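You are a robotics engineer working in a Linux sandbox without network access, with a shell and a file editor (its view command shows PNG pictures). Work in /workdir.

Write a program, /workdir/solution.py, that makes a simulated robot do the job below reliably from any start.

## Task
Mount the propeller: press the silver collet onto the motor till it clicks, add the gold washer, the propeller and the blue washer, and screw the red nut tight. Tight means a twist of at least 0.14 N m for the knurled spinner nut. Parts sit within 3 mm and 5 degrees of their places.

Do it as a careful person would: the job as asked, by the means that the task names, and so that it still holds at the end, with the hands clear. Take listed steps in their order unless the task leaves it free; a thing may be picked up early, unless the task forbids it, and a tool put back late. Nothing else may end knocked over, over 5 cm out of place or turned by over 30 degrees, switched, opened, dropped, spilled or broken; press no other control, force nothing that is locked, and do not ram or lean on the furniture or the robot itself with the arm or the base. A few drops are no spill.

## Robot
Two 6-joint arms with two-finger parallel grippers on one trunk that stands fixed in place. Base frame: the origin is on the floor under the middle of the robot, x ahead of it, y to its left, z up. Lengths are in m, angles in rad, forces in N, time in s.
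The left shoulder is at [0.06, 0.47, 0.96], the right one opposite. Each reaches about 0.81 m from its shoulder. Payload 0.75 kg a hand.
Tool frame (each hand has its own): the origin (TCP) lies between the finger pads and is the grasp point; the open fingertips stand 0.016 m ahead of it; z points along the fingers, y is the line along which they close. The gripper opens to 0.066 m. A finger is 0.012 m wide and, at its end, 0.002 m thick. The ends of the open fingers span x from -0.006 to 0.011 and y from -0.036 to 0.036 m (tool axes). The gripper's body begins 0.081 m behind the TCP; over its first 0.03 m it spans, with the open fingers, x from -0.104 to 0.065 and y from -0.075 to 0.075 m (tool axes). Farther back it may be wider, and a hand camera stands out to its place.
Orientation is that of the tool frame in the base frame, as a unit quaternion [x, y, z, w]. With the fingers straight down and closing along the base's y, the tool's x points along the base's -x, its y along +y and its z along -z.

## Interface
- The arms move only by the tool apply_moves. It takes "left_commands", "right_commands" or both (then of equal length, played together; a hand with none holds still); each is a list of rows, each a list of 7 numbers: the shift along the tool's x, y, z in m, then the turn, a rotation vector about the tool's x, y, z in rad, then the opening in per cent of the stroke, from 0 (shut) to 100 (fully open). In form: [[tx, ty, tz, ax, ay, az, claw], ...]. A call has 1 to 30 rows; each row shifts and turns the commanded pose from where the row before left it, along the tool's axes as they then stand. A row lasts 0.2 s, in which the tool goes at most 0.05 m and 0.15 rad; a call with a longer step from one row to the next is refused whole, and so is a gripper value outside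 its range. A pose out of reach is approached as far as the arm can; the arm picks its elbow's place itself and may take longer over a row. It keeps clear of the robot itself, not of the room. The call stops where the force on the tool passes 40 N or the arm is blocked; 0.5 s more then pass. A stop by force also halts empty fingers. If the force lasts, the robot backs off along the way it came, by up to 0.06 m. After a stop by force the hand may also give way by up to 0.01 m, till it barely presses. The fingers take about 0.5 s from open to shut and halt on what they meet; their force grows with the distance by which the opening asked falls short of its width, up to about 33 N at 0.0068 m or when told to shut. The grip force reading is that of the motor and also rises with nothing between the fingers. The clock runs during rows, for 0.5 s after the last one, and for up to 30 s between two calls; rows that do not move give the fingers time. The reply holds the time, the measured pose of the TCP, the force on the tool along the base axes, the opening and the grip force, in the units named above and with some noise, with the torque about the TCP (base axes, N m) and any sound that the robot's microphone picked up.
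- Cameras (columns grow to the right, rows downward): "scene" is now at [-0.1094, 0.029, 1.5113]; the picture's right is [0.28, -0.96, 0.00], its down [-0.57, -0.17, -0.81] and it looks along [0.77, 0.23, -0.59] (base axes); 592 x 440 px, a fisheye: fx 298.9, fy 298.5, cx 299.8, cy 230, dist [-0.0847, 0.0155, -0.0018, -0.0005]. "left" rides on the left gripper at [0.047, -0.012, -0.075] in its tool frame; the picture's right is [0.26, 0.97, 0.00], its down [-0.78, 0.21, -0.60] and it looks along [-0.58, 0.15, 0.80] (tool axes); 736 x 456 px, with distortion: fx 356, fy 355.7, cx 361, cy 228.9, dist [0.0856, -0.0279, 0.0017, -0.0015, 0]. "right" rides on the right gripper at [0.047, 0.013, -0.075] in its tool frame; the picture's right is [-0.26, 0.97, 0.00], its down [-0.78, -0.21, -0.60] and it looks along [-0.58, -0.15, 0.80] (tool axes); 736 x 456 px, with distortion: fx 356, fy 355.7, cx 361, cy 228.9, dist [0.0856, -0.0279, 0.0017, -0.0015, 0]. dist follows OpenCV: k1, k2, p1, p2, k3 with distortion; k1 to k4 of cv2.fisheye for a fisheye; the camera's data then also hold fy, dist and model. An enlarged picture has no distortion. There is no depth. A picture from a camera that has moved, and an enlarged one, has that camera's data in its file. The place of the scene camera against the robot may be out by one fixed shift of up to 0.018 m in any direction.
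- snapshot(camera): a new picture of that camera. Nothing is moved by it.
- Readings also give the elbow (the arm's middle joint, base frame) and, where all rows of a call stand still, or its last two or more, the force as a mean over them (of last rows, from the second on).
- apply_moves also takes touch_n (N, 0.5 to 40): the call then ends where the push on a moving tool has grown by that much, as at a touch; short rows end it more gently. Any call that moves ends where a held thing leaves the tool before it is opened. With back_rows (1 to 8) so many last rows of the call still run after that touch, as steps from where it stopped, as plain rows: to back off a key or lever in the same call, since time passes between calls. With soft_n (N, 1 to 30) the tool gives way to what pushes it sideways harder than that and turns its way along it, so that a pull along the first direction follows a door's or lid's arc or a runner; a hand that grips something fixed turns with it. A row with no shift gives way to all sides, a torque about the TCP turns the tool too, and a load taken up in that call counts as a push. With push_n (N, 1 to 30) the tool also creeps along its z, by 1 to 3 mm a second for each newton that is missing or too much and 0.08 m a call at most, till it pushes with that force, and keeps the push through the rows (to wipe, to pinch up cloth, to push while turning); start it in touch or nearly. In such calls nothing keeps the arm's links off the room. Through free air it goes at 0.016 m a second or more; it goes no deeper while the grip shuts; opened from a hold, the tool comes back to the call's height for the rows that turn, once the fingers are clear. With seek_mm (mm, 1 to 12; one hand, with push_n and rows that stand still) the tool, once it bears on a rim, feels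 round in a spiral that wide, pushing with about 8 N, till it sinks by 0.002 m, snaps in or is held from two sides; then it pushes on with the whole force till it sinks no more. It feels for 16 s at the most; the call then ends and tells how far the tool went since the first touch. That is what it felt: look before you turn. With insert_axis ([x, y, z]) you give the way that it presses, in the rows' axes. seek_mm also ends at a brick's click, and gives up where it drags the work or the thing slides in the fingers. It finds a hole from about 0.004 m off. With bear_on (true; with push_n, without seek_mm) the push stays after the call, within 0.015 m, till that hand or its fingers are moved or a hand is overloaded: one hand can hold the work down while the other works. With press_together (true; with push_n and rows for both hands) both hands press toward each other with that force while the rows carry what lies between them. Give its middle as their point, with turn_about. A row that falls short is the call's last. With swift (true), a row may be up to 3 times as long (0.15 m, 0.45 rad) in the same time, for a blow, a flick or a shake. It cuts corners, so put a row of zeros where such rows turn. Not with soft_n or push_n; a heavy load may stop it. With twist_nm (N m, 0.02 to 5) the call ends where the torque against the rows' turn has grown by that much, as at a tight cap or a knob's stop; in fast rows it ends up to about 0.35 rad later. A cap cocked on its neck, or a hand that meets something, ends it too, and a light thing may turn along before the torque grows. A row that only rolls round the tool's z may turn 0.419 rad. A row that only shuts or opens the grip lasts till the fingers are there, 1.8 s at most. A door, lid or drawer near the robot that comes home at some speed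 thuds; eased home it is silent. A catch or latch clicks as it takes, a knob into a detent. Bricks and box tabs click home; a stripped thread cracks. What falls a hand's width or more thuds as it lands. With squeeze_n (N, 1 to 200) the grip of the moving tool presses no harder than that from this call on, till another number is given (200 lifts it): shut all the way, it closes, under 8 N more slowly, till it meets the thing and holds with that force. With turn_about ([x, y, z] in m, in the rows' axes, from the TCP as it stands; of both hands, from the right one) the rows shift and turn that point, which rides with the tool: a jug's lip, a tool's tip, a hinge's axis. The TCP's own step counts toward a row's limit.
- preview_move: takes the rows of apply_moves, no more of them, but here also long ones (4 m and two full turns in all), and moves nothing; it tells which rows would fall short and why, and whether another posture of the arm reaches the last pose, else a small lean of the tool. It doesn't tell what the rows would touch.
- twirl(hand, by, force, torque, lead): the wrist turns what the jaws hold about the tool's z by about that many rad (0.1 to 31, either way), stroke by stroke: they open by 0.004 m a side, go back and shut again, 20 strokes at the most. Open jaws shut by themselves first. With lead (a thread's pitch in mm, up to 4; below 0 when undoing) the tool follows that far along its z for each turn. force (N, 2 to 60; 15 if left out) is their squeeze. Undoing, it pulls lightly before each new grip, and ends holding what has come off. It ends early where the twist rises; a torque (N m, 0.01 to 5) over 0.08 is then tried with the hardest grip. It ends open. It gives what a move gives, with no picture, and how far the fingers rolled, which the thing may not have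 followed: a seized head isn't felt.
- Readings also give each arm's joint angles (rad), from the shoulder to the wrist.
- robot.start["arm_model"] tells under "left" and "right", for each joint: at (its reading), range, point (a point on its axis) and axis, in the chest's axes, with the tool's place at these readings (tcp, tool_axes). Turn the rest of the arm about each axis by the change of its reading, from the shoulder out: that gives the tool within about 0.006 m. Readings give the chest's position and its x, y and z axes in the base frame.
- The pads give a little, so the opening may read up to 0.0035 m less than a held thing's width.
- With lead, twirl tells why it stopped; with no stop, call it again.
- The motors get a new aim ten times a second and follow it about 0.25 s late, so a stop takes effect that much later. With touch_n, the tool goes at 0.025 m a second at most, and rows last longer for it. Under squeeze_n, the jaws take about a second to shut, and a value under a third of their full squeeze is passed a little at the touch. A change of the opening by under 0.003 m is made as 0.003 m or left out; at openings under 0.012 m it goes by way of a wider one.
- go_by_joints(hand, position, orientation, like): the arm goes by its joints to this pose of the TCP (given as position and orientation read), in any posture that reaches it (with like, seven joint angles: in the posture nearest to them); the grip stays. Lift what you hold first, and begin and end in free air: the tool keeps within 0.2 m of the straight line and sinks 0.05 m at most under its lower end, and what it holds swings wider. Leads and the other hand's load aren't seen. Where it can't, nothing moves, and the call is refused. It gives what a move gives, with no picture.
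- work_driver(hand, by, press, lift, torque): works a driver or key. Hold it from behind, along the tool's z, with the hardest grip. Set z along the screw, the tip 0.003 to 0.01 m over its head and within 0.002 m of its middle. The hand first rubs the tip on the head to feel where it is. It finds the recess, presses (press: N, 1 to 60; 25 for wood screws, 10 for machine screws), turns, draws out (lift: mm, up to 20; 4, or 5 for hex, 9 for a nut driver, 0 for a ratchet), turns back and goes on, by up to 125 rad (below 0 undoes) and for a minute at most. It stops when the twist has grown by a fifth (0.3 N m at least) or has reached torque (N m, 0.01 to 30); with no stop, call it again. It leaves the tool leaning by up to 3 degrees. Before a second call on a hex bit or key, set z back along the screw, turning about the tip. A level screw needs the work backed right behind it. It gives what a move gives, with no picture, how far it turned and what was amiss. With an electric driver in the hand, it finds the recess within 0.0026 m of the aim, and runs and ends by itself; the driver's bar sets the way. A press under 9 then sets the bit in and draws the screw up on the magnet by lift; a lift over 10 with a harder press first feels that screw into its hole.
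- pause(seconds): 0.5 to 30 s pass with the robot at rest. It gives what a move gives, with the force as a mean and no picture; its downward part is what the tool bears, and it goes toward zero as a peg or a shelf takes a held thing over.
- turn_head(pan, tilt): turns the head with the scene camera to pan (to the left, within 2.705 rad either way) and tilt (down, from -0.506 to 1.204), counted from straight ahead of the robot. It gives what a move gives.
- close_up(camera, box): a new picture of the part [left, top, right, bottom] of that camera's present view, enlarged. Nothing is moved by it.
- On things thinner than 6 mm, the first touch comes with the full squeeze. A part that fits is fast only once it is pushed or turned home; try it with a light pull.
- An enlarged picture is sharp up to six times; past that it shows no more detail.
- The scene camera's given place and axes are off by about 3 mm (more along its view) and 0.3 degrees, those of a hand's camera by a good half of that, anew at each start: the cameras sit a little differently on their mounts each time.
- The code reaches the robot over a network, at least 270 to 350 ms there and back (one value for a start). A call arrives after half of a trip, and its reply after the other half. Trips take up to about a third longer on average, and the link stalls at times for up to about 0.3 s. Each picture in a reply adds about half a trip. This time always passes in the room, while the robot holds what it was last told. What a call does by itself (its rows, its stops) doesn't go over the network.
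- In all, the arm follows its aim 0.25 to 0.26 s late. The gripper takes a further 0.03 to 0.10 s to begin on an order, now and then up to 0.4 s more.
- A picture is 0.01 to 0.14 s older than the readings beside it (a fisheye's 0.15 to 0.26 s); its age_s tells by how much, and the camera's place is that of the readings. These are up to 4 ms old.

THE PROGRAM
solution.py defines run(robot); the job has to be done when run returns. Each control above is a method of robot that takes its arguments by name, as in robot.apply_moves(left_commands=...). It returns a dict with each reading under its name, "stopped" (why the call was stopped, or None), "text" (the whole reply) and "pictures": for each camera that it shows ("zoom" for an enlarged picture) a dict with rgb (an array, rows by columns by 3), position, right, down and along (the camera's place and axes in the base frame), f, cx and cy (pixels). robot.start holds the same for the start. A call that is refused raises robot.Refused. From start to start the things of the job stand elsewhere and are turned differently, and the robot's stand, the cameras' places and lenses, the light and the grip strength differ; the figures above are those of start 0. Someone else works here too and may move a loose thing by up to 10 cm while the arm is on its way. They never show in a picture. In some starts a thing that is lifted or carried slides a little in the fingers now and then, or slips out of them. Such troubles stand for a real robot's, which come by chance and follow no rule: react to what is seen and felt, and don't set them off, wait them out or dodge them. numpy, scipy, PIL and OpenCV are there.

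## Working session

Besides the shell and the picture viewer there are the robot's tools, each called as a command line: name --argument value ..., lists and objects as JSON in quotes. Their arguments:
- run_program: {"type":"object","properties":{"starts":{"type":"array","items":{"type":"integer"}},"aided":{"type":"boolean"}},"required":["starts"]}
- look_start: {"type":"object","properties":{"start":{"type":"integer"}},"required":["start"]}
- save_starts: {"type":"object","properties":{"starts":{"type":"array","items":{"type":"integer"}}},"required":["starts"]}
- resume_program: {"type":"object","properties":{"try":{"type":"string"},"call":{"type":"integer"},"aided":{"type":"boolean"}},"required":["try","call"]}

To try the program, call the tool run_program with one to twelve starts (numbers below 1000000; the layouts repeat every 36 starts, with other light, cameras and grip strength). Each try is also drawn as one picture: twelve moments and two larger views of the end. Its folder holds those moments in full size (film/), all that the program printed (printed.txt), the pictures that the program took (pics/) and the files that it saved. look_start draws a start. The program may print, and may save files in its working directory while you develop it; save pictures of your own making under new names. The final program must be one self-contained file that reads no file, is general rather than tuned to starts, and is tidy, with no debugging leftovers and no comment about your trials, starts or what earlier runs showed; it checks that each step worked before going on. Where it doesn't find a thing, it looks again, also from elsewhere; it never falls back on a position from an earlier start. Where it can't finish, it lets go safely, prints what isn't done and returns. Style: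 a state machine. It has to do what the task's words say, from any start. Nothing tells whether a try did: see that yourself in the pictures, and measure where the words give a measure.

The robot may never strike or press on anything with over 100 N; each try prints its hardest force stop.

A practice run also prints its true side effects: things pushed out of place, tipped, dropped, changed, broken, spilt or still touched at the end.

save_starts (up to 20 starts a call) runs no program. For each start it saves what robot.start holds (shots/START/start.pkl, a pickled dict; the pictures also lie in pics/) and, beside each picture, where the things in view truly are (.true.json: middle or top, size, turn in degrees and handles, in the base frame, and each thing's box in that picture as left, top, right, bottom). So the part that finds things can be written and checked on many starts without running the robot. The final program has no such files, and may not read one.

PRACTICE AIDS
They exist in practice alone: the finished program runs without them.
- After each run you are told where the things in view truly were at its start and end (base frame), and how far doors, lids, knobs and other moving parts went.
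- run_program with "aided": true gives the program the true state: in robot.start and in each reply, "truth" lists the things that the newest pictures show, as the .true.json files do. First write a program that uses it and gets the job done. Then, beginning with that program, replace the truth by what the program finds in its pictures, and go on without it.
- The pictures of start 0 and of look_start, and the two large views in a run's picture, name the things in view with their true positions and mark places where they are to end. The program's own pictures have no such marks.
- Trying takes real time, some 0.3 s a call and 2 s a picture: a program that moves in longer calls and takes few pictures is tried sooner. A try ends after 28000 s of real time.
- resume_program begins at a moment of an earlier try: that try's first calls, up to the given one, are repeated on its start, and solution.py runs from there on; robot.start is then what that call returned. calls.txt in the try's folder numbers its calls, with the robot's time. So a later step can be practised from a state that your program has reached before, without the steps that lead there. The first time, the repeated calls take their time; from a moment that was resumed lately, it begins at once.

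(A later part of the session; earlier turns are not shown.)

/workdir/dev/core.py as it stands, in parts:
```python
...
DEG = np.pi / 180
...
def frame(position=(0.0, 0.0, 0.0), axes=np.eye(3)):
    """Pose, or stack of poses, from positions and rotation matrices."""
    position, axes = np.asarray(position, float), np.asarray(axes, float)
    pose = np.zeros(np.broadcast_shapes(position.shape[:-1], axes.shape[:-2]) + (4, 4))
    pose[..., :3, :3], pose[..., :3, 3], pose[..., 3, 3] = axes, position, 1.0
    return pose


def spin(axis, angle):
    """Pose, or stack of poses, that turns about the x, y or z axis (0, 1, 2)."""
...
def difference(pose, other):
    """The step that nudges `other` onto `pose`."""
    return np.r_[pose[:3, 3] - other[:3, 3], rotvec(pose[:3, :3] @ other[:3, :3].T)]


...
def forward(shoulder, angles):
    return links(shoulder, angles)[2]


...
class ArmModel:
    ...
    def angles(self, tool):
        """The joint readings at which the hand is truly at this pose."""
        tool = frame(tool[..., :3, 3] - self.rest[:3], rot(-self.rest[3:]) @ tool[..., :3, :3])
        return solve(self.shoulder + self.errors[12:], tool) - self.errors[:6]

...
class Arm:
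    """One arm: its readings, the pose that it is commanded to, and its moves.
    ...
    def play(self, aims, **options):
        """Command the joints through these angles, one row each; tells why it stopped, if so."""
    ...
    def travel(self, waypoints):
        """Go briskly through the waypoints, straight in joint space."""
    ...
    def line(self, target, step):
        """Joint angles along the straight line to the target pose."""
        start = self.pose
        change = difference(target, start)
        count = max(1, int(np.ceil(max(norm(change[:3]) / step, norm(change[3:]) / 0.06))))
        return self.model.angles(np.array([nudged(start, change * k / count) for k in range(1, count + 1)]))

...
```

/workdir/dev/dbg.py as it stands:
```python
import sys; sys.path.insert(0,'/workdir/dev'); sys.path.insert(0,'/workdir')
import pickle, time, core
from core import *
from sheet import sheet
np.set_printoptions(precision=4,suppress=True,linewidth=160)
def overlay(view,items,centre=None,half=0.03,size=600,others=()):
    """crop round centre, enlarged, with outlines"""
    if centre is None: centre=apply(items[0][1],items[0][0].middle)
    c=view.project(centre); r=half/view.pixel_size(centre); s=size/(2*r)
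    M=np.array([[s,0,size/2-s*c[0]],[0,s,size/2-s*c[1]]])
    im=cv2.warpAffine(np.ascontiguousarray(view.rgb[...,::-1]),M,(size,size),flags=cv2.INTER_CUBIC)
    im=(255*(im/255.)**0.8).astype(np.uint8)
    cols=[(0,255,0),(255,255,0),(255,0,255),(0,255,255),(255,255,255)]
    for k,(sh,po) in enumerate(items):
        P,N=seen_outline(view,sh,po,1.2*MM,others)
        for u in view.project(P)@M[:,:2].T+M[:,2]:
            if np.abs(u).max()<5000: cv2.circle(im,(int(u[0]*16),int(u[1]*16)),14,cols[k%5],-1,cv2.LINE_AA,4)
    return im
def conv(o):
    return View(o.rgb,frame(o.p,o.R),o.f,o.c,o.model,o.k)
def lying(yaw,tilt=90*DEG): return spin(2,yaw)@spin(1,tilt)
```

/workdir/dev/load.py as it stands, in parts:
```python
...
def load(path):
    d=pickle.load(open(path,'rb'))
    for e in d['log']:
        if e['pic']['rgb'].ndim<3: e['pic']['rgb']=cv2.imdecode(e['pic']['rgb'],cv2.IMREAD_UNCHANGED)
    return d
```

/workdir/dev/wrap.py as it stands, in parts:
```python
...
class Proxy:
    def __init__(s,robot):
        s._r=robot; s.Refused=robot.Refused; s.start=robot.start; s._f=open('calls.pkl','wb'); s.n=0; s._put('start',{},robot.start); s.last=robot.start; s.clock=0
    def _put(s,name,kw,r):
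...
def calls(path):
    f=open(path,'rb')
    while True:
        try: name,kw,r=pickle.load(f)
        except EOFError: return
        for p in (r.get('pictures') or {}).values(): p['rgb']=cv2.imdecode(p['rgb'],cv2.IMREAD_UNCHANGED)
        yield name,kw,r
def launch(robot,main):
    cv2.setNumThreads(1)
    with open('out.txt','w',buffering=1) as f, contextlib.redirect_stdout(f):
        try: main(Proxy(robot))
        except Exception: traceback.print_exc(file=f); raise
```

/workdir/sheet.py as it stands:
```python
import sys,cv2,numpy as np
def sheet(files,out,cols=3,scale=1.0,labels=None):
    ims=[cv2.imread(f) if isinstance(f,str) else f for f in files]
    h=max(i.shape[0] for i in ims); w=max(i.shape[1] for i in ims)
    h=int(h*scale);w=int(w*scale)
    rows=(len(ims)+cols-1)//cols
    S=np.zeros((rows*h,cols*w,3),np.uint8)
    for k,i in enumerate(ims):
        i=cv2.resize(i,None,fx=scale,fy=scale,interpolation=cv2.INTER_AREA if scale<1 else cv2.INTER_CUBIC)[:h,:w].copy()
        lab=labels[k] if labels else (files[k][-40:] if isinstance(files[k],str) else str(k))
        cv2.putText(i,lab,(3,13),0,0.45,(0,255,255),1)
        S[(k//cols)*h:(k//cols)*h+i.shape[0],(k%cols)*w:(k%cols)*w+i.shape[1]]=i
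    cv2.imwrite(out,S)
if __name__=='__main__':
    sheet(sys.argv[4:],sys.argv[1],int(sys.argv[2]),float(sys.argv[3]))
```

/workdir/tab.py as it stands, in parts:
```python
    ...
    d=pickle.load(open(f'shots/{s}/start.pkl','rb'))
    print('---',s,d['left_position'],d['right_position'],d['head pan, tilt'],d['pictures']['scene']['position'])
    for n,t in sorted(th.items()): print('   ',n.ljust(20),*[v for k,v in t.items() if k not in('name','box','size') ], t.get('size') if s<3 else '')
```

```bash
cd /workdir; cat $(ls -d runs/*_start0 | tail -1)/out.txt
```

```text
q [-0.91  0.57  1.2   0.66  0.85  2.12]
arrive [-0.27  0.82  0.72  0.11 -0.07  0.03] lag [-0.03 -0.27 -0.32  0.24 -0.28  0.27]
size 8
   want [ 0.82 -1.37 -0.23 -0.42 -0.21  0.58] err [ 0.46  0.07 -0.41 -0.84 -0.18  0.63] lag [ 0.11 -2.04 -0.71  0.38 -0.1  -0.36] mm [2.66 0.8  1.15]
   want [-0.46 -0.07  0.41  0.84  0.18 -0.63] err [-0.34 -0.2   0.38  0.79  0.22 -1.22] lag [-0.15 -1.84 -0.28  0.29  0.39  0.27] mm [-1.94  0.2   0.25]
   want [ 0.34  0.2  -0.38 -0.79 -0.22  1.22] err [ 0.05  0.13 -0.03  0.02  0.07  0.25] lag [ 0.4  -0.27 -1.05 -0.43 -0.38  0.61] mm [ 0.46  0.4  -1.15]
   creep [ 0.04  0.03 -0.06 -0.04 -0.23 -0.02] [ 0.96 -0.3  -0.75]
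size 3
   want [-0.21 -0.82  0.93  0.17  0.1  -0.51] err [-0.01 -0.05 -0.2  -0.14  0.41  0.11] lag [-0.19 -1.93 -0.05  0.41 -0.1  -0.1 ] mm [-0.2   0.6   1.11]
   want [ 0.01  0.05  0.2   0.14 -0.41 -0.11] err [ 0.06 -0.06  0.24 -0.19 -0.62  0.11] lag [ 0.05 -0.16 -0.3   0.61 -0.18 -0.21] mm [-0.1  -1.   -0.59]
   want [-0.06  0.06 -0.24  0.19  0.62 -0.11] err [-0.25  0.14  0.14  0.65  0.17 -0.61] lag [ 0.05 -0.31 -1.24 -0.05  0.35  0.4 ] mm [-0.8  -0.3  -1.59]
   creep [-0.08  0.11 -0.22  0.2   0.22 -0.2 ] [-0.6  -0.7  -1.09]
size 1.5
   want [ 0.32 -0.43  0.27 -0.84 -0.41  0.79] err [ 0.25  0.05 -0.23 -0.52 -0.26  0.57] lag [ 0.4  -2.05 -0.2  -0.23 -0.09  0.43] mm [ 1.47 -0.21  0.73]
   want [-0.25 -0.05  0.23  0.52  0.26 -0.57] err [-0.1  -0.06 -0.18 -0.02  0.53 -0.24] lag [-0.1  -1.99 -0.02  0.5   0.08  0.08] mm [-0.73  0.49  1.13]
   want [ 0.1   0.06  0.18  0.02 -0.53  0.24] err [ 0.46  0.05  0.29  0.02 -0.81  0.43] lag [ 0.04 -0.35 -0.32  0.12  0.19  0.25] mm [ 3.07  1.59 -1.47]
   creep [-0.08  0.11  0.04  0.2   0.15 -0.18] [ 2.77  1.69 -2.67]
size 1
   want [-0.36 -0.15 -0.42 -0.28  0.71 -0.16] err [-0.4   0.02 -0.19 -0.11  0.83 -0.31] lag [-0.16 -2.07 -0.93 -0.1   0.06 -0.04] mm [-3.04 -0.93 -0.15]
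   want [ 0.4  -0.02  0.19  0.11 -0.83  0.31] err [ 0.23  0.02  0.06  0.24 -0.3   0.59] lag [ 0.21 -1.24 -0.19  0.37 -0.34 -0.03] mm [2.06 1.17 0.15]
   want [-0.23 -0.02 -0.06 -0.24  0.3  -0.59] err [-0.33 -0.01  0.03 -0.28  0.24 -0.65] lag [-0.06 -1.21 -1.02 -0.05  0.12  0.02] mm [-2.94 -1.83 -0.85]
   creep [-0.02 -0.09 -0.04  0.05 -0.05 -0.02] [-2.94 -2.13  0.45]
size 0.6
   want [ 0.31  0.08  0.07  0.27 -0.2   0.6 ] err [ 0.47  0.03 -0.01  0.45 -0.42  0.71] lag [ 0.07 -0.4  -0.21  0.2  -0.16 -0.09] mm [4.27 2.54 1.05]
   want [-0.47 -0.03  0.01 -0.45  0.42 -0.71] err [-0.43  0.09 -0.05 -0.39  0.57 -0.85] lag [-0.1  -1.33 -0.56 -0.11 -0.02  0.16] mm [-3.83 -1.96 -1.85]
   want [ 0.43 -0.09  0.05  0.39 -0.57  0.85] err [ 0.22 -0.58  0.43  0.44 -0.79  0.26] lag [ 0.28 -1.52 -0.64  0.15  0.07  0.5 ] mm [1.47 1.24 4.35]
   creep [ 0.02 -0.08  0.07 -0.02 -0.    0.03] [1.37 1.64 4.65]
size 3
   want [-0.11  0.82 -0.63 -0.47  0.69 -0.19] err [-0.25  0.2   0.04 -0.44  0.2  -0.2 ] lag [-0.07 -0.02 -1.47 -0.11  0.56  0.1 ] mm [-2.59 -1.75 -3.14]
   want [ 0.25 -0.2  -0.04  0.44 -0.2   0.2 ] err [ 0.26  0.08 -0.63  0.39  0.3   0.44] lag [ 0.28 -1.8  -0.84  0.2  -0.43  0.26] mm [3.61 1.45 3.86]
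   want [-0.26 -0.08  0.63 -0.39 -0.3  -0.44] err [-0.29  0.07  0.08 -0.29 -0.26 -0.43] lag [-0.04 -1.87 -0.12 -0.21 -0.18  0.09] mm [-2.39 -3.05 -1.34]
   creep [-0.02 -0.1   0.05 -0.01  0.05  0.01] [-2.79 -2.85 -0.84]
size 8
   want [-0.24 -0.28  0.33  0.66  0.41 -0.28] err [0.15 0.04 0.12 0.25 0.1  0.24] lag [-0.19 -1.91 -0.24  0.24  0.42 -0.15] mm [ 1.19  1.99 -0.98]
   want [-0.15 -0.04 -0.12 -0.25 -0.1  -0.24] err [ 0.05 -0.22  0.16 -0.45 -0.34  0.02] lag [-0.25 -1.69 -1.2  -0.01  0.06 -0.17] mm [-0.71 -0.51  0.82]
   want [-0.05  0.22 -0.16  0.45  0.34 -0.02] err [-0.24  0.43 -0.42  0.31  0.93 -0.11] lag [-0.   -0.42 -0.78  0.38 -0.17  0.24] mm [-0.51 -0.01 -1.98]
   creep [-0.01  0.03 -0.03 -0.03 -0.03  0.12] [-0.51 -0.31 -2.08]
size 1
   want [ 0.3  -0.66  0.6  -0.32 -0.9   0.07] err [ 0.46 -0.38  0.18 -0.25 -0.67  0.26] lag [ 0.14 -1.74 -0.16 -0.08 -0.2   0.17] mm [2.38 1.79 2.91]
   want [-0.46  0.38 -0.18  0.25  0.67 -0.26] err [-0.27  0.45 -0.2   0.3   0.3  -0.3 ] lag [-0.19 -0.49 -0.77  0.32  0.2  -0.13] mm [-0.72 -1.61 -2.89]
   want [ 0.27 -0.45  0.2  -0.3  -0.3   0.3 ] err [ 0.22 -0.25 -0.07 -0.34 -0.07  0.43] lag [ 0.18 -1.94  0.1  -0.03 -0.43  0.04] mm [0.88 1.09 2.41]
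   creep [ 0.01 -0.08  0.02 -0.04  0.04  0.06] [0.78 1.39 2.91]
q [-0.78  0.54  1.09  0.03  1.13 -0.09]
arrive [-0.02  0.49 -0.49 -0.06  0.63 -0.24] lag [ 0.2  -0.74 -0.21  0.03 -0.36 -0.32]
size 8
   want [-2.28 -1.09  1.58  1.02 -1.03 -2.33] err [-0.35 -0.45  0.43  0.57 -0.49 -0.16] lag [-0.05 -1.9   0.16  0.15 -0.57 -0.15] mm [-1.32 -0.72  2.08]
   want [ 0.35  0.45 -0.43 -0.57  0.49  0.16] err [ 0.18 -0.2   0.66 -0.13 -0.21  0.1 ] lag [ 0.37  0.   -1.3  -0.42  0.34  0.35] mm [-0.42  2.28 -2.22]
   want [-0.18  0.2  -0.66  0.13  0.21 -0.1 ] err [-0.08  0.42 -0.69 -0.18  0.58 -0.22] lag [-0.15 -0.42 -0.61  0.47 -0.24 -0.03] mm [-0.22 -1.62 -0.12]
   creep [-0.05  0.03 -0.1   0.08 -0.03 -0.06] [-0.02 -2.12  0.28]
size 3
   want [ 0.08 -0.65  1.01  0.13 -0.57  0.24] err [-0.04 -0.01 -0.4   0.62  0.21 -0.24] lag [ 0.49 -2.11  0.59 -0.15 -1.15  0.81] mm [1.67 0.53 2.52]
   want [ 0.04  0.01  0.4  -0.62 -0.21  0.24] err [ 0.35 -0.12  0.59 -0.83 -0.87  1.11] lag [ 0.14 -1.14  0.   -0.02 -0.29 -0.3 ] mm [ 0.77  0.03 -1.68]
   want [-0.35  0.12 -0.59  0.83  0.87 -1.11] err [-0.5  -0.06  0.32  0.98  0.42 -1.22] lag [ 0.04 -0.35 -1.12 -0.3  -0.    0.32] mm [-2.73  0.83 -1.88]
   creep [ 0.    0.08 -0.27 -0.01  0.19  0.02] [-2.43  0.53 -1.08]
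size 1.5
   want [ 0.6   0.48 -0.73 -1.02 -0.43  1.33] err [ 0.22 -0.37  0.25 -0.48 -0.59  0.31] lag [ 0.42  0.02 -1.37 -0.52 -0.11  0.61] mm [ 0.75 -0.1   2.42]
   want [-0.22  0.37 -0.25  0.48  0.59 -0.31] err [-0.02  0.24 -0.44 -0.03  0.35  0.05] lag [-0.16 -0.22 -0.93  0.21  0.24 -0.04] mm [ 0.25 -0.7   0.22]
   want [ 0.02 -0.24  0.44  0.03 -0.35 -0.05] err [-0.01  0.02 -0.4  -0.18  0.32 -0.  ] lag [ 0.15 -1.94  0.27  0.04 -0.78 -0.03] mm [-0.15 -0.7   2.02]
   creep [ 0.01 -0.21  0.29 -0.05 -0.24  0.02] [-0.55 -0.4   2.32]
size 1
   want [ 0.17  0.32 -0.18  0.16  0.06  0.18] err [0.16 0.05 0.2  0.33 0.1  0.23] lag [ 0.29 -0.29 -0.73 -0.12 -0.18  0.33] mm [ 1.12  2.44 -1.85]
   want [-0.16 -0.05 -0.2  -0.33 -0.1  -0.23] err [-0.27 -0.06 -0.26 -0.56  0.02 -0.44] lag [-0.04 -1.93 -0.47 -0.25 -0.9   0.18] mm [-2.58 -3.56  2.15]
   want [ 0.27  0.06  0.26  0.56 -0.02  0.44] err [ 0.37  0.21  0.66  0.25 -0.54  0.43] lag [ 0.19 -0.44 -0.34  0.19 -0.01  0.35] mm [ 2.72  3.24 -5.55]
   creep [ 0.05  0.06 -0.02 -0.08  0.06  0.07] [ 2.82  3.44 -6.05]
size 0.6
   want [-0.5  -0.19 -0.77 -0.15  0.53 -0.58] err [-0.45 -0.28 -0.41 -0.24  0.14 -0.54] lag [ 0.03 -1.85 -0.73 -0.26 -0.33  0.29] mm [-3.07 -3.86  5.08]
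   want [ 0.45  0.28  0.41  0.24 -0.14  0.54] err [ 0.26 -0.07  0.59  0.44 -1.02  0.45] lag [ 0.37 -0.09 -0.51 -0.   -0.02  0.43] mm [ 3.43  1.74 -1.82]
   want [-0.26  0.07 -0.59 -0.44  1.02 -0.45] err [-0.26  0.3  -0.62 -0.41  0.63 -0.24] lag [ 0.04 -0.39 -0.69 -0.29  0.05  0.07] mm [-2.37 -2.86  0.38]
   creep [-0.05  0.04 -0.1   0.08 -0.03 -0.06] [-2.17 -3.36  0.78]
size 3
   want [ 0.11  0.11  0.31  0.42 -0.63  0.08] err [ 0.51  0.37 -0.52  0.12  0.33  0.65] lag [ 0.13 -0.76  0.63  0.29 -0.98  0.02] mm [ 4.5   2.71 -0.48]
   want [-0.51 -0.37  0.52 -0.12 -0.33 -0.65] err [-0.38 -0.41  0.9  -0.22 -1.05 -0.65] lag [-0.09 -1.94 -0.27 -0.19  0.07  0.07] mm [-3.3  -2.79 -0.68]
   want [ 0.38  0.41 -0.9   0.22  1.05  0.65] err [ 0.09 -0.07  0.22  0.63  0.21  0.09] lag [ 0.42 -0.17 -1.29 -0.12  0.56  0.58] mm [ 1.    3.01 -0.98]
   creep [ 0.03  0.1  -0.22 -0.02  0.13  0.04] [ 1.5   2.81 -0.58]
size 8
   want [-0.6   0.74 -1.08 -0.42  0.   -0.64] err [-0.09  0.11 -0.21 -0.45  0.14 -0.18] lag [-0.09 -0.28 -1.08 -0.38  0.07  0.17] mm [-1.39 -1.8   0.07]
   want [ 0.09 -0.11  0.21  0.45 -0.14  0.18] err [ 0.55 -0.15 -0.16 -0.03 -0.08  0.87] lag [-0.04 -1.83 -0.13  0.36 -0.06 -0.11] mm [4.11 3.   2.57]
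   want [-0.55  0.15  0.16  0.03  0.08 -0.87] err [-0.48  0.23  0.1   0.18  0.68 -0.18] lag [-0.16 -0.36 -0.23  0.18 -0.04 -0.53] mm [-4.39 -0.9  -3.63]
   creep [-0.06  0.06  0.03  0.07  0.07 -0.08] [-4.79 -0.9  -4.43]
size 1
   want [ 0.55 -0.28 -0.08 -0.25 -0.81  0.26] err [ 0.29 -0.16 -0.3  -0.37 -0.35 -0.  ] lag [ 0.15 -1.9  -0.73 -0.15 -0.39  0.07] mm [ 2.44 -0.42  3.82]
   want [-0.29  0.16  0.3   0.37  0.35  0.  ] err [-0.31  0.34 -0.2   0.35  0.56 -0.37] lag [-0.14 -0.53  0.27  0.2  -0.25  0.15] mm [-1.76 -0.62 -2.48]
   want [ 0.31 -0.34  0.2  -0.35 -0.56  0.37] err [ 0.05 -0.18  0.33 -0.25 -0.26 -0.21] lag [ 0.41 -2.06 -0.06 -0.25 -0.69  0.29] mm [-0.56  0.18 -0.18]
   creep [ 0.04 -0.17  0.13 -0.01 -0.22  0.04] [-0.26  0.38  0.82]
```

```bash
cd /workdir; cat > solution.py <<'E'
import os; os.environ['OMP_NUM_THREADS']=os.environ['OPENBLAS_NUM_THREADS']='1'
import sys; sys.path.insert(0,'/workdir/dev')
from core import *
import wrap as W, pickle
def main(robot):
    a=Arm(robot,'left'); rng=np.random.default_rng(1); L=[]
    T=frame((0.46,0.10,1.06))@spin(2,-0.7)@spin(1,np.pi-25*DEG)
    q=a.model.angles(T); a.travel([q]); c=a.aim.copy(); sc=np.array([1,2,1.4,1,1,1])*DEG
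    def go(x,rows=1,tag=0):
        t=np.arange(1,rows+1)[:,None]/rows
        a.play(a.aim+t*(c+x*sc-a.aim)); L.append((tag,a.aim-c,a.angles-c,robot.clock,a.force,np.array(robot.last['left_joint angles'])))
    for x in [*np.arange(0,0.81,0.08),*np.arange(0.72,-0.81,-0.08),*np.arange(-0.72,0.81,0.08)]: go(x,1,0)
    for x in [*np.arange(0.55,-1.01,-0.25),*np.arange(-0.7,1.06,0.25),*np.arange(0.8,-1.01,-0.25)]: go(x,1,1)
    for x in [-0.2,0.6,1.0,0.2,-0.2,-1,-0.2,0.2,1,0.4,-0.4,0.2,-0.4,0.4]: go(x,8,2)
    for k in range(4):
        for x in (1,-0.8,0.6,-0.45,0.35,-0.25,0.18,-0.1,0.05): pass
        off=rng.uniform(-.5,.5)
        amp=np.array([0.7,-0.6,0.5,-0.42,0.35,-0.28,0.22,-0.16,0.1,-0.05,0])
        a.play(c+(off+np.repeat(amp,2))[:,None]*sc); L.append((3,a.aim-c,a.angles-c,robot.clock,a.force,np.array(robot.last['left_joint angles'])))
    pickle.dump(L,open('L.pkl','wb'))
def run(robot): W.launch(robot,main)
E
cat > dev/t19.py <<'E'
from dbg import *
import glob
def plot(series,w=620,h=420,title=''):
    im=np.full((h,w,3),255,np.uint8); A=np.vstack([s for s,_ in series]); lo,hi=A.min(0),A.max(0); pad=0.05*(hi-lo); lo-=pad; hi+=pad
    f=lambda p:(int((p[0]-lo[0])/(hi[0]-lo[0])*w),int(h-(p[1]-lo[1])/(hi[1]-lo[1])*h))
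    for g in np.arange(-5,5,0.25):
        c=(225,)*3 if g%1 else (160,)*3
        cv2.line(im,f((g,lo[1])),f((g,hi[1])),c); cv2.line(im,f((lo[0],g)),f((hi[0],g)),c)
    cv2.line(im,f((-5,-5)),f((5,5)),(0,0,0))
    for s,c in series:
        for a,b in zip(s[:-1],s[1:]): cv2.line(im,f(a),f(b),c,1,cv2.LINE_AA)
        for a in s: cv2.circle(im,f(a),3,c,-1)
    return im
if __name__=='__main__':
    L=pickle.load(open(sorted(glob.glob('/workdir/runs/*/L.pkl'))[-1],'rb'))
    ims=[]
    for j in range(6):
        ims.append(plot([(np.array([(l[1][j],l[2][j]) for l in L if l[0]==t])/DEG,c) for t,c in enumerate([(0,0,255),(0,160,0),(255,0,0),(0,0,0)])]))
    sheet(ims,'/workdir/v/a.png',3,1)
E
```

```text
(no output)
```

run_program --starts '[0]' --aided true

```text
start 0: the program ran to its end; ended at 139 s after 94 calls; force stops 0; side effects: none; picture: runs/010_start0/film.png
truly, at the start (base frame, m): drive washer middle [0.502, 0.175, 0.867], turned 157.0 degrees; propeller middle [0.403, 0.21, 0.866], turned -94.0 degrees; prop washer middle [0.416, -0.102, 0.881], turned -70.0 degrees; collet middle [0.455, 0.23, 0.866], turned 167.0 degrees; knurled spinner nut middle [0.458, -0.183, 0.875], turned -91.0 degrees; peg block middle [0.432, -0.067, 0.872], turned -70.0 degrees
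truly, at the end (base frame, m): drive washer middle [0.502, 0.175, 0.867], turned 157.0 degrees; propeller middle [0.403, 0.21, 0.866], turned -94.0 degrees; prop washer middle [0.416, -0.102, 0.881], turned -70.0 degrees; collet middle [0.455, 0.23, 0.866], turned 167.0 degrees; knurled spinner nut middle [0.458, -0.183, 0.875], turned -91.0 degrees; peg block middle [0.432, -0.067, 0.872], turned -70.0 degrees; multimeter lead middle [0.665, 0.147, 0.868]; flight battery middle [0.69, 0.0, 0.876], turned -86.0 degrees; multimeter plug middle [0.723, 0.09, 0.864], turned 21.0 degrees; spare wing rib middle [0.65, 0.305, 0.862], turned -87.0 degrees; multimeter dial middle [0.796, 0.17, 0.902], turned to -50.0 degrees (shut -50.0, open 50.0); flight battery middle [0.765, 0.0, 0.876], turned -90.0 degrees; multimeter middle [0.81, 0.17, 0.882], turned -90.0 degrees; sanding block middle [0.778, 0.305, 0.875], turned -88.0 degrees; charge lead plug middle [0.814, -0.04, 0.864], turned -37.0 degrees
truly, parts that move: multimeter dial turns from -50 (shut) to 50 (open) degrees: -50 at the start, -50 to -50 on the way, -50 at the end
```

```bash
cd /workdir/dev; python3 t19.py
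```

```text
(no output)
```

View /workdir/v/a.png

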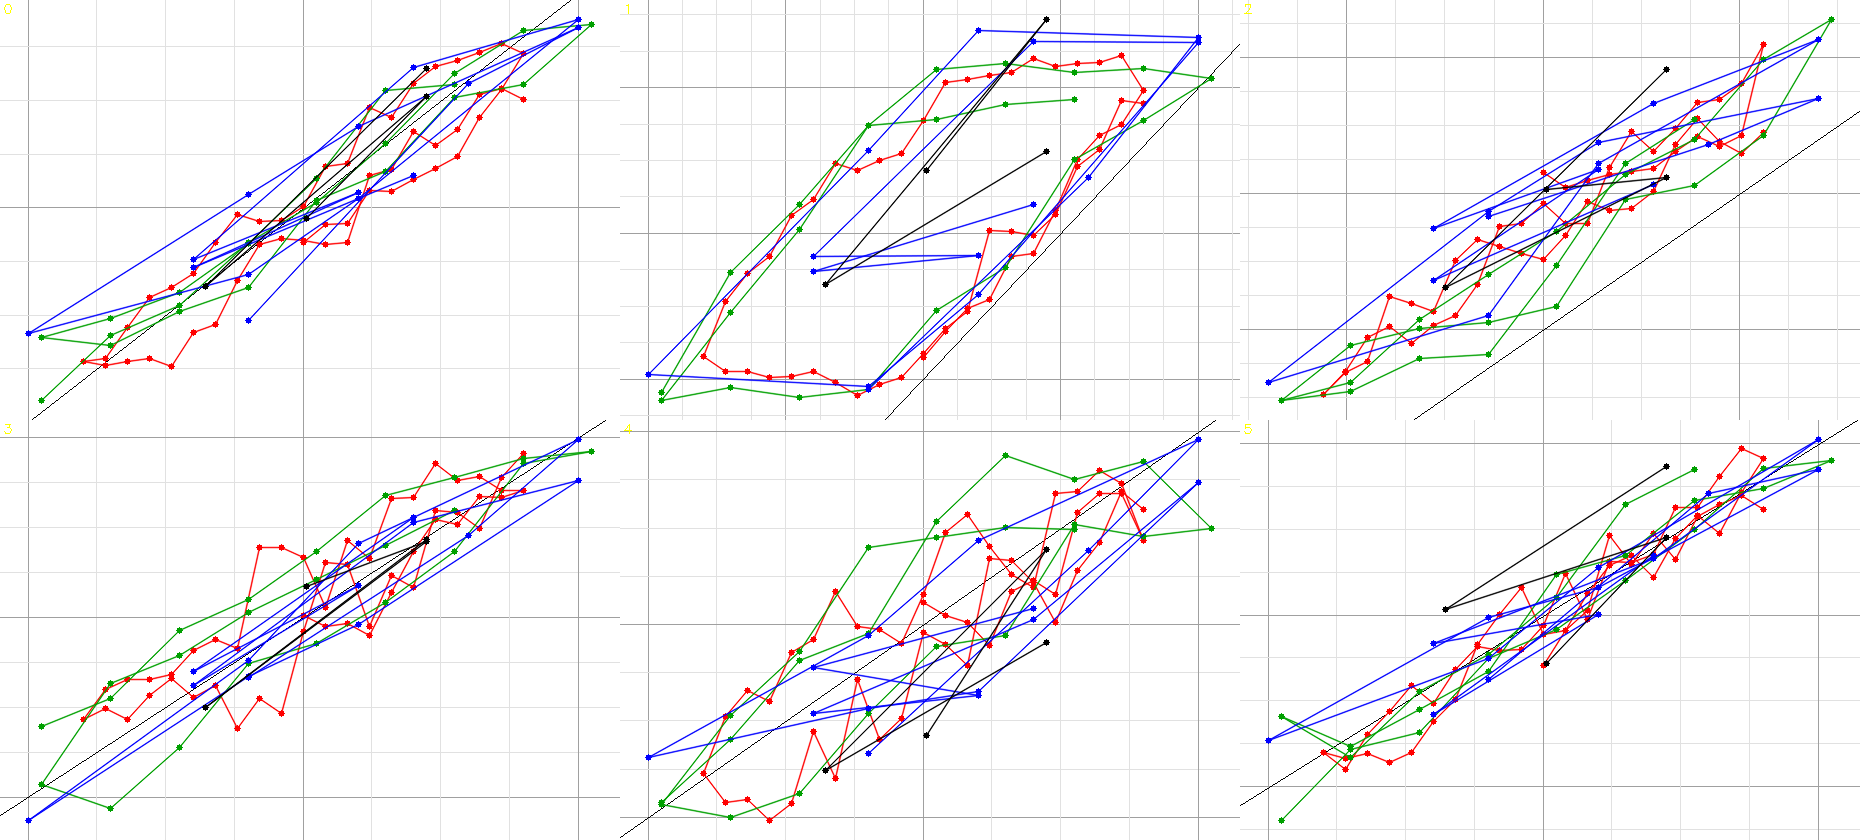

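```bash
cd /workdir/dev; cat > t20.py <<'E'
from dbg import *
from t19 import plot
import glob, wrap as W
p=sorted(glob.glob('/workdir/runs/*/L.pkl'))[-1]
L=pickle.load(open(p,'rb'))
R=[r for n,k,r in W.calls(p.replace('L.pkl','calls.pkl'))][-len(L):]
th=lambda j:np.array([-j[0],j[1]+.196,j[3]-.196,-j[4],j[5],-j[6]])
S=np.array([.06,.47,.96])
D=np.array([difference(frame(r['left_position'],Rotation.from_quat(r['left_orientation']).as_matrix()),forward(S,th(r['left_joint angles']))) for r in R])*[1e3,1e3,1e3,57.3,57.3,57.3]
print(D.mean(0),D.std(0))
Q=np.array([th(l[5]) for l in L]); c=(Q-np.array([l[2] for l in L])).mean(0)
ims=[]
for j in range(6):
    ims.append(plot([(np.array([(l[1][j],q[j]-c[j]) for l,q in zip(L,Q) if l[0]==t])/DEG,col) for t,col in enumerate([(0,0,255),(0,160,0),(255,0,0),(0,0,0)])]))
sheet(ims,'/workdir/v/a.png',3,1)
print(np.array([r['left_position'] for r in R[:14]]))
print(R[3]['text'])
E
python3 t20.py
```

```text
[ 0.0458 -0.0599 -0.0891 -0.0401 -0.0213  0.0384] [0.2519 0.3034 0.3935 0.0643 0.0626 0.0584]
[[0.4615 0.102  1.0487]
 [0.4625 0.1019 1.0478]
 [0.4627 0.1018 1.0461]
 [0.4638 0.1025 1.0453]
 [0.4639 0.1034 1.042 ]
 [0.4646 0.1045 1.0416]
 [0.4655 0.1051 1.0381]
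 [0.4649 0.1063 1.0335]
 [0.4665 0.1079 1.0323]
 [0.4672 0.1089 1.0311]
 [0.4675 0.1109 1.0248]
 [0.468  0.1111 1.024 ]
 [0.468  0.1109 1.0252]
 [0.468  0.1103 1.0255]]
clock: 9.2
left_position: [0.4638, 0.1025, 1.0453]
left_orientation: [0.338, 0.919, -0.066, 0.194]
left_ft_force: [1.5, -1.4, 1.8]
left_wrist_torque: [0.13, 0.14, 0.02]
left_gripper_width: 0.0659
left_finger_force: 0.0
left_joint angles: [0.749, 0.379, 0.0, 1.154, -0.03, 1.199, 0.049]
left_elbow: [0.182, 0.357, 1.2171]
right_position: [0.2825, -0.0631, 1.1306]
right_orientation: [-0.002, 1.0, -0.007, -0.003]
right_ft_force: [1.9, 4.3, 2.4]
right_wrist_torque: [-0.05, 0.02, 0.01]
right_gripper_width: 0.0659
right_finger_force: 0.0
right_joint angles: [1.072, 0.522, 0.0, 0.564, 0.0, 2.072, 1.066]
right_elbow: [0.1559, -0.2929, 1.19]
left joints allow a turn about the tool's z of: [2.967, -2.967]
chest position: [-0.0, 0.0, 0.96]
chest axes: [[1.0, 0.0, 0.0], [0.0, 1.0, 0.0], [0.0, 0.0, 1.0]]
head pan, tilt: [0.288, 0.634]
```

View /workdir/v/a.png

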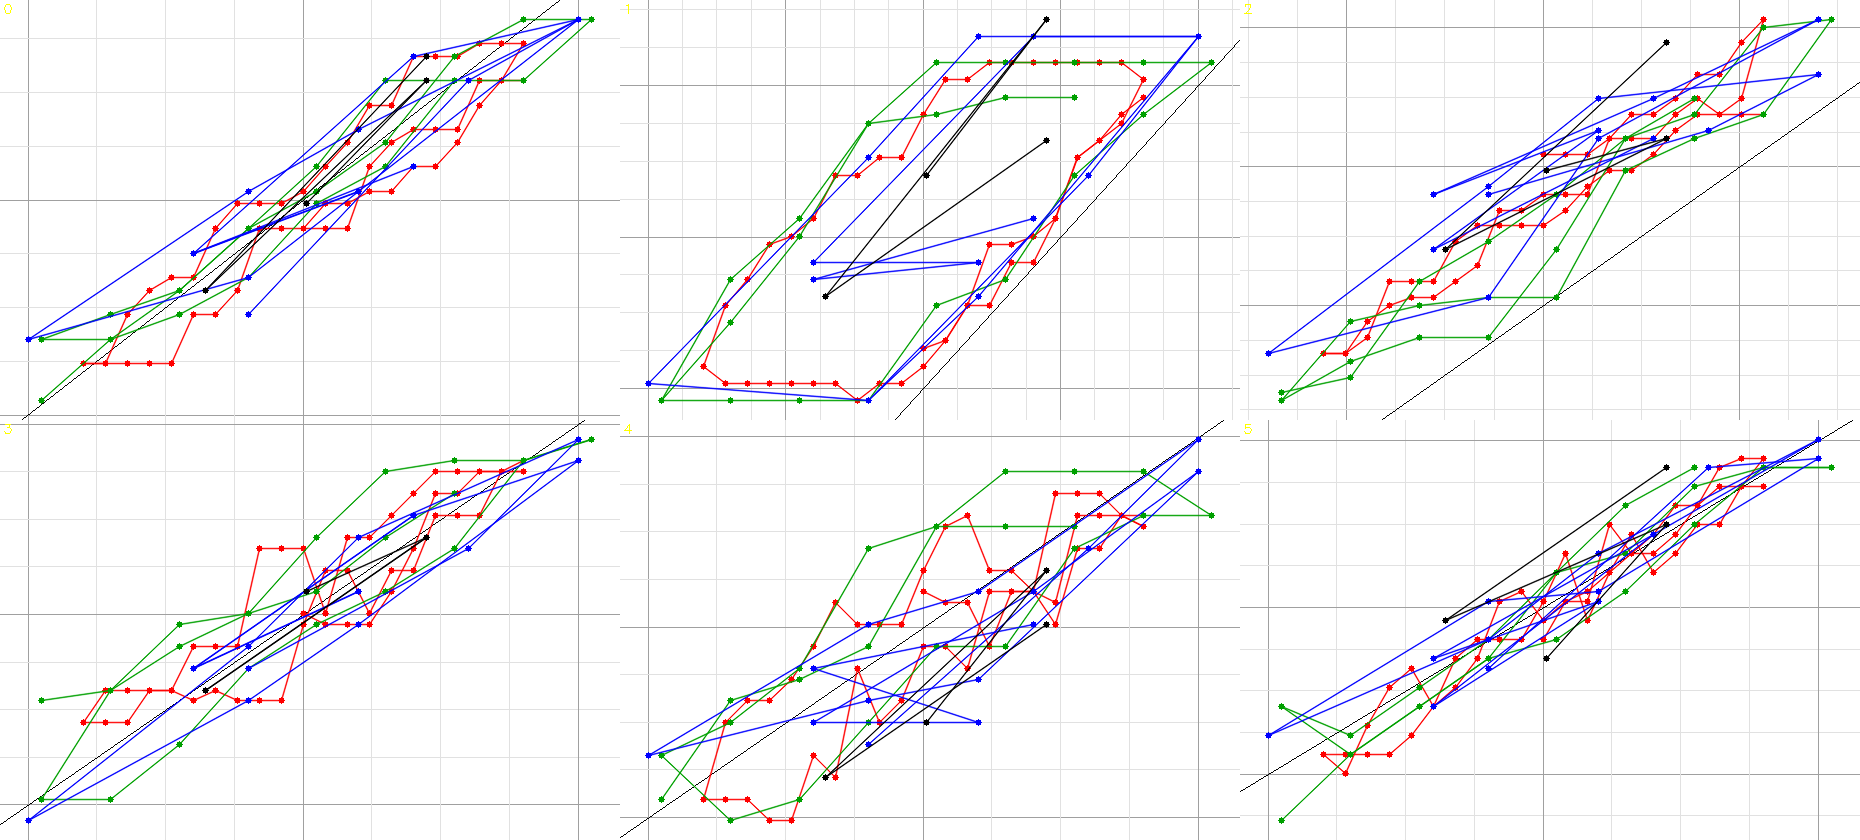

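```bash
cd /workdir; cat > solution.py <<'E'
import os; os.environ['OMP_NUM_THREADS']=os.environ['OPENBLAS_NUM_THREADS']='1'
import sys; sys.path.insert(0,'/workdir/dev')
from core import *
import wrap as W, pickle
def main(robot):
    a=Arm(robot,'left')
    T=frame((0.46,0.10,1.08))@spin(2,-0.7)@spin(1,np.pi-25*DEG)
    q=a.model.angles(T); a.travel([q])
    for name,d in(('zero',[0]*6),('tiny',[.002,0,0,0,0,0]),('waist',[.08,0,0,0,0,0]),('shoulder',[0,.15,0,0,0,0]),('pitch',[0,0,0,0,.1,0]),('roll',[0,0,0,.1,0,0]),('zero',[0]*6)):
        J=[];P=[]
        for k in range(16):
            a.play([a.aim+np.array(d)*DEG]); j=robot.last['left_joint angles']; J.append([-j[0],j[1],j[3],-j[4],j[5],-j[6]]); P.append(robot.last['left_position'])
        J=np.array(J); P=np.array(P); print(name)
        for r in np.rint((J-J[0]).T/DEG/0.088).astype(int): print('  ',*['%3d'%x for x in r])
        for r in (P-P[0]).T*1e3: print('  ',*['%.1f'%x for x in r])
def run(robot): W.launch(robot,main)
E
```

```text
(no output)
```

run_program --starts '[36]'

```text
start 36: the program ran to its end; ended at 123 s after 114 calls; force stops 0; side effects: none; picture: runs/011_start36/film.png
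truly, at the start (base frame, m): drive washer middle [0.502, 0.175, 0.867], turned 157.0 degrees; propeller middle [0.403, 0.21, 0.866], turned -94.0 degrees; prop washer middle [0.416, -0.101, 0.881], turned -70.0 degrees; collet middle [0.454, 0.23, 0.866], turned 167.0 degrees; knurled spinner nut middle [0.458, -0.183, 0.875], turned -91.0 degrees; peg block middle [0.432, -0.067, 0.872], turned -70.0 degrees; multimeter lead middle [0.665, 0.148, 0.868]; spare wing rib middle [0.65, 0.305, 0.862], turned -87.0 degrees
truly, at the end (base frame, m): drive washer middle [0.502, 0.175, 0.867], turned 157.0 degrees; propeller middle [0.403, 0.21, 0.866], turned -94.0 degrees; prop washer middle [0.416, -0.101, 0.881], turned -70.0 degrees; collet middle [0.454, 0.23, 0.866], turned 167.0 degrees; knurled spinner nut middle [0.458, -0.183, 0.875], turned -91.0 degrees; multimeter lead middle [0.665, 0.148, 0.868]; peg block middle [0.432, -0.067, 0.872], turned -70.0 degrees; flight battery middle [0.69, 0.0, 0.876], turned -86.0 degrees; multimeter plug middle [0.723, 0.09, 0.864], turned 21.0 degrees; spare wing rib middle [0.65, 0.305, 0.862], turned -87.0 degrees; multimeter dial middle [0.796, 0.17, 0.902], turned to -50.0 degrees (shut -50.0, open 50.0); flight battery middle [0.765, 0.0, 0.876], turned -90.0 degrees; multimeter middle [0.81, 0.17, 0.882], turned -90.0 degrees; sanding block middle [0.778, 0.305, 0.875], turned -88.0 degrees; charge lead plug middle [0.814, -0.04, 0.864], turned -37.0 degrees
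truly, parts that move: multimeter dial turns from -50 (shut) to 50 (open) degrees: -50 at the start, -50 to -50 on the way, -50 at the end
```

```bash
cd /workdir; cat $(ls -d runs/*_start36 | tail -1)/out.txt
```

```text
zero
     0   0   0   0   0   0   1   1   1   1   1   1   1   1   1   1
     0   0   0   1   1   1   1   1   1   1   3   3   3   3   3   3
     0  -1  -1  -1  -2  -2  -2  -2  -3  -3  -3  -3  -3  -3  -5  -5
     0   0   0   0   0   0   0   0   0   0   0   0   0   0   0   0
     0   0   0  -1  -1  -1  -1  -1  -1  -1  -1  -1  -1  -1  -1  -1
     0   0   0   0   0   0   0   0   0   0   0   0   0   0   0   0
   0.0 0.2 0.3 0.3 0.4 0.5 0.7 0.8 0.8 0.9 1.0 1.1 1.2 1.2 1.3 1.4
   0.0 -0.1 -0.1 -0.3 -0.3 -0.4 -0.4 -0.4 -0.2 -0.2 -0.2 -0.2 -0.2 -0.2 -0.3 -0.5
   0.0 0.0 0.1 0.1 0.2 0.3 0.3 0.3 0.7 0.7 0.7 0.7 0.7 0.7 0.6 0.4
tiny
     0   0   0   0   0   0   0   0   0   0   0   0   0   0   0   0
     0   0   0   1   1   1   1   1   1   1   1   1   1   1   1   2
     0   0   0   0   0   0   0   0   0   0   0   0   0  -1  -1  -1
     0   0   0   0   0   1   1   1   1   1   1   1   1   1   1   1
     0   0   0   0   0   0   0   0   0   0   0   0   0   0   0   0
     0   0   0   0   0   0   0   0   0   0   0   0   0   0   0   0
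   0.0 0.0 0.1 0.2 0.2 0.3 0.3 0.4 0.4 0.6 0.6 0.6 0.7 0.7 0.8 0.8
   0.0 0.0 0.0 0.0 0.0 0.0 0.0 0.0 0.0 0.1 0.1 0.1 0.1 0.1 0.1 0.1
   0.0 0.0 -0.1 -0.1 -0.2 -0.2 -0.3 -0.3 -0.3 -0.5 -0.5 -0.6 -0.6 -0.7 -0.7 -0.8
waist
     0   1   3   3   5   5   5   8   9  10  10  10  12  14  14  16
     0   0   0   0   0   0   0   0   0   0   0   0   0   0   0   0
     0   0  -1  -1  -1  -2  -2  -2  -1  -1  -1  -2  -2  -2  -2  -2
     0   0   0   0  -1  -1  -3  -3  -3  -3  -3  -3  -3  -3  -3  -5
     0   0   0   1   1   1  -1  -1  -1  -1   0   0   0   0   0   0
     0   1   3   3   5   6   3   3   3   5   2   2   2   3   3   6
   0.0 0.6 1.4 1.5 2.5 2.7 3.7 4.5 5.3 5.4 5.1 5.6 6.6 7.1 7.9 8.7
   0.0 0.5 1.3 1.3 2.6 2.7 2.4 3.5 4.4 4.5 4.8 5.1 6.2 6.7 7.3 8.7
   0.0 0.1 0.2 0.3 0.4 0.5 0.9 0.7 0.6 0.5 0.3 0.7 0.8 0.8 0.4 0.3
shoulder
     0   1   1   1   1   1   1   1   1   1   1   1   1   1   1   1
     0   1   1   3   7   8   8   9  10  14  16  16  22  24  24  25
     0   1   2   1   1  -1  -3  -1  -1  -1  -1  -1   0  -4  -4  -4
     0   0   1   1   0  -1  -1   1   2   2   3   3   1   1   1   1
     0  -3  -1   0   2   5   3   0   1   0   0   0   3   3   2   2
     0   0   0   0   0   0   0  -4  -5  -5  -5  -5  -5  -5  -4  -4
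   0.0 0.5 0.2 0.2 -0.2 -0.2 0.6 1.3 1.8 2.4 2.5 2.6 2.2 2.8 3.0 3.1
   0.0 -0.4 0.0 0.1 -0.2 -0.5 -0.7 -0.6 -0.7 -1.1 -1.0 -1.0 -1.0 -1.6 -1.7 -2.1
   0.0 -0.7 -1.6 -2.2 -5.5 -5.9 -5.8 -6.4 -7.8 -10.7 -12.6 -12.9 -17.5 -17.9 -18.0 -19.5
pitch
     0   0   0   0   0   0   0   0   0   0   0   0   0   0   0   0
     0   1   1   1   2   2   2   3   3   3   5   5   5   5   5   5
     0   0   0   0  -1  -1  -1   1  -1  -2  -1   0   0   0   1  -2
     0   1   1   1   0  -1  -1  -1  -1   0   0   0   0   0   0   0
     0   1   1   1   9   9   9   7  14  15  14  14  14  14  14  21
     0   0   0   0   0   0   0   1   1   1   1   1   1   1   1   1
   0.0 0.0 0.0 0.1 -1.2 -1.3 -1.3 -1.3 -2.2 -2.2 -2.1 -2.1 -2.2 -2.2 -2.5 -3.1
   0.0 0.2 0.2 0.2 1.1 1.0 1.0 0.9 2.1 2.3 2.1 2.2 2.2 2.2 2.3 3.3
   0.0 -0.1 -0.1 -0.2 -1.8 -1.8 -1.9 -3.5 -3.3 -3.2 -4.0 -4.3 -4.4 -4.5 -4.8 -4.3
roll
     0   0   0   0   0   0   0   0   0   0   0   0   0   0   0   0
     0   0   1   1   1   1   1   1   1   1   1   1   1   1   1   1
     0  -1  -1  -3  -1  -1  -1  -3  -3  -1  -1  -1   0   1   1   1
     0   0   0   3   3   7   7   7   9   9  10  12  12  14  14  17
     0   0   0   0   0   0   0   0   0   0  -1  -1  -2  -2  -2  -2
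     0   0   0   0   0   0   0   0   0   0   0   0   0   0   0   0
   0.0 0.1 0.1 0.4 0.5 1.3 1.4 1.4 1.7 1.7 1.8 2.4 2.5 2.8 2.9 3.5
   0.0 -0.1 -0.1 0.8 0.8 1.5 1.5 1.5 1.9 1.9 1.8 2.4 2.4 2.9 3.0 3.5
   0.0 0.1 0.2 0.2 0.1 0.1 0.1 0.1 0.0 -0.2 -0.4 -0.5 -0.9 -1.0 -1.3 -1.2
zero
     0   0   0   0   0   0   0   0   0   0   0   0   0   0   0   0
     0   0   0   0   0   0   0   0   0   0   0   0   0   0   0   0
     0   0   0   0   0   0   0   0   0   0   0   1   1   1   1   1
     0   0   0   0   1   1   1   1   1   1   1   1   1   1   1   1
     0   0   0   0   0  -1  -1  -1  -1  -1  -1  -1  -1  -1  -1  -1
     0   0   0   0   0   0   0   0   0   0   0   0   0   0   0   0
   0.0 0.0 0.0 0.0 0.0 0.0 0.0 0.0 0.0 0.0 0.0 0.0 0.0 0.0 0.0 0.0
   0.0 0.0 0.0 0.0 0.0 0.0 0.0 0.0 0.0 0.0 0.0 0.0 0.0 0.0 0.0 0.0
   0.0 0.0 0.0 -0.1 -0.1 -0.1 -0.2 -0.2 -0.2 -0.2 -0.3 -0.3 -0.3 -0.3 -0.3 -0.4
```

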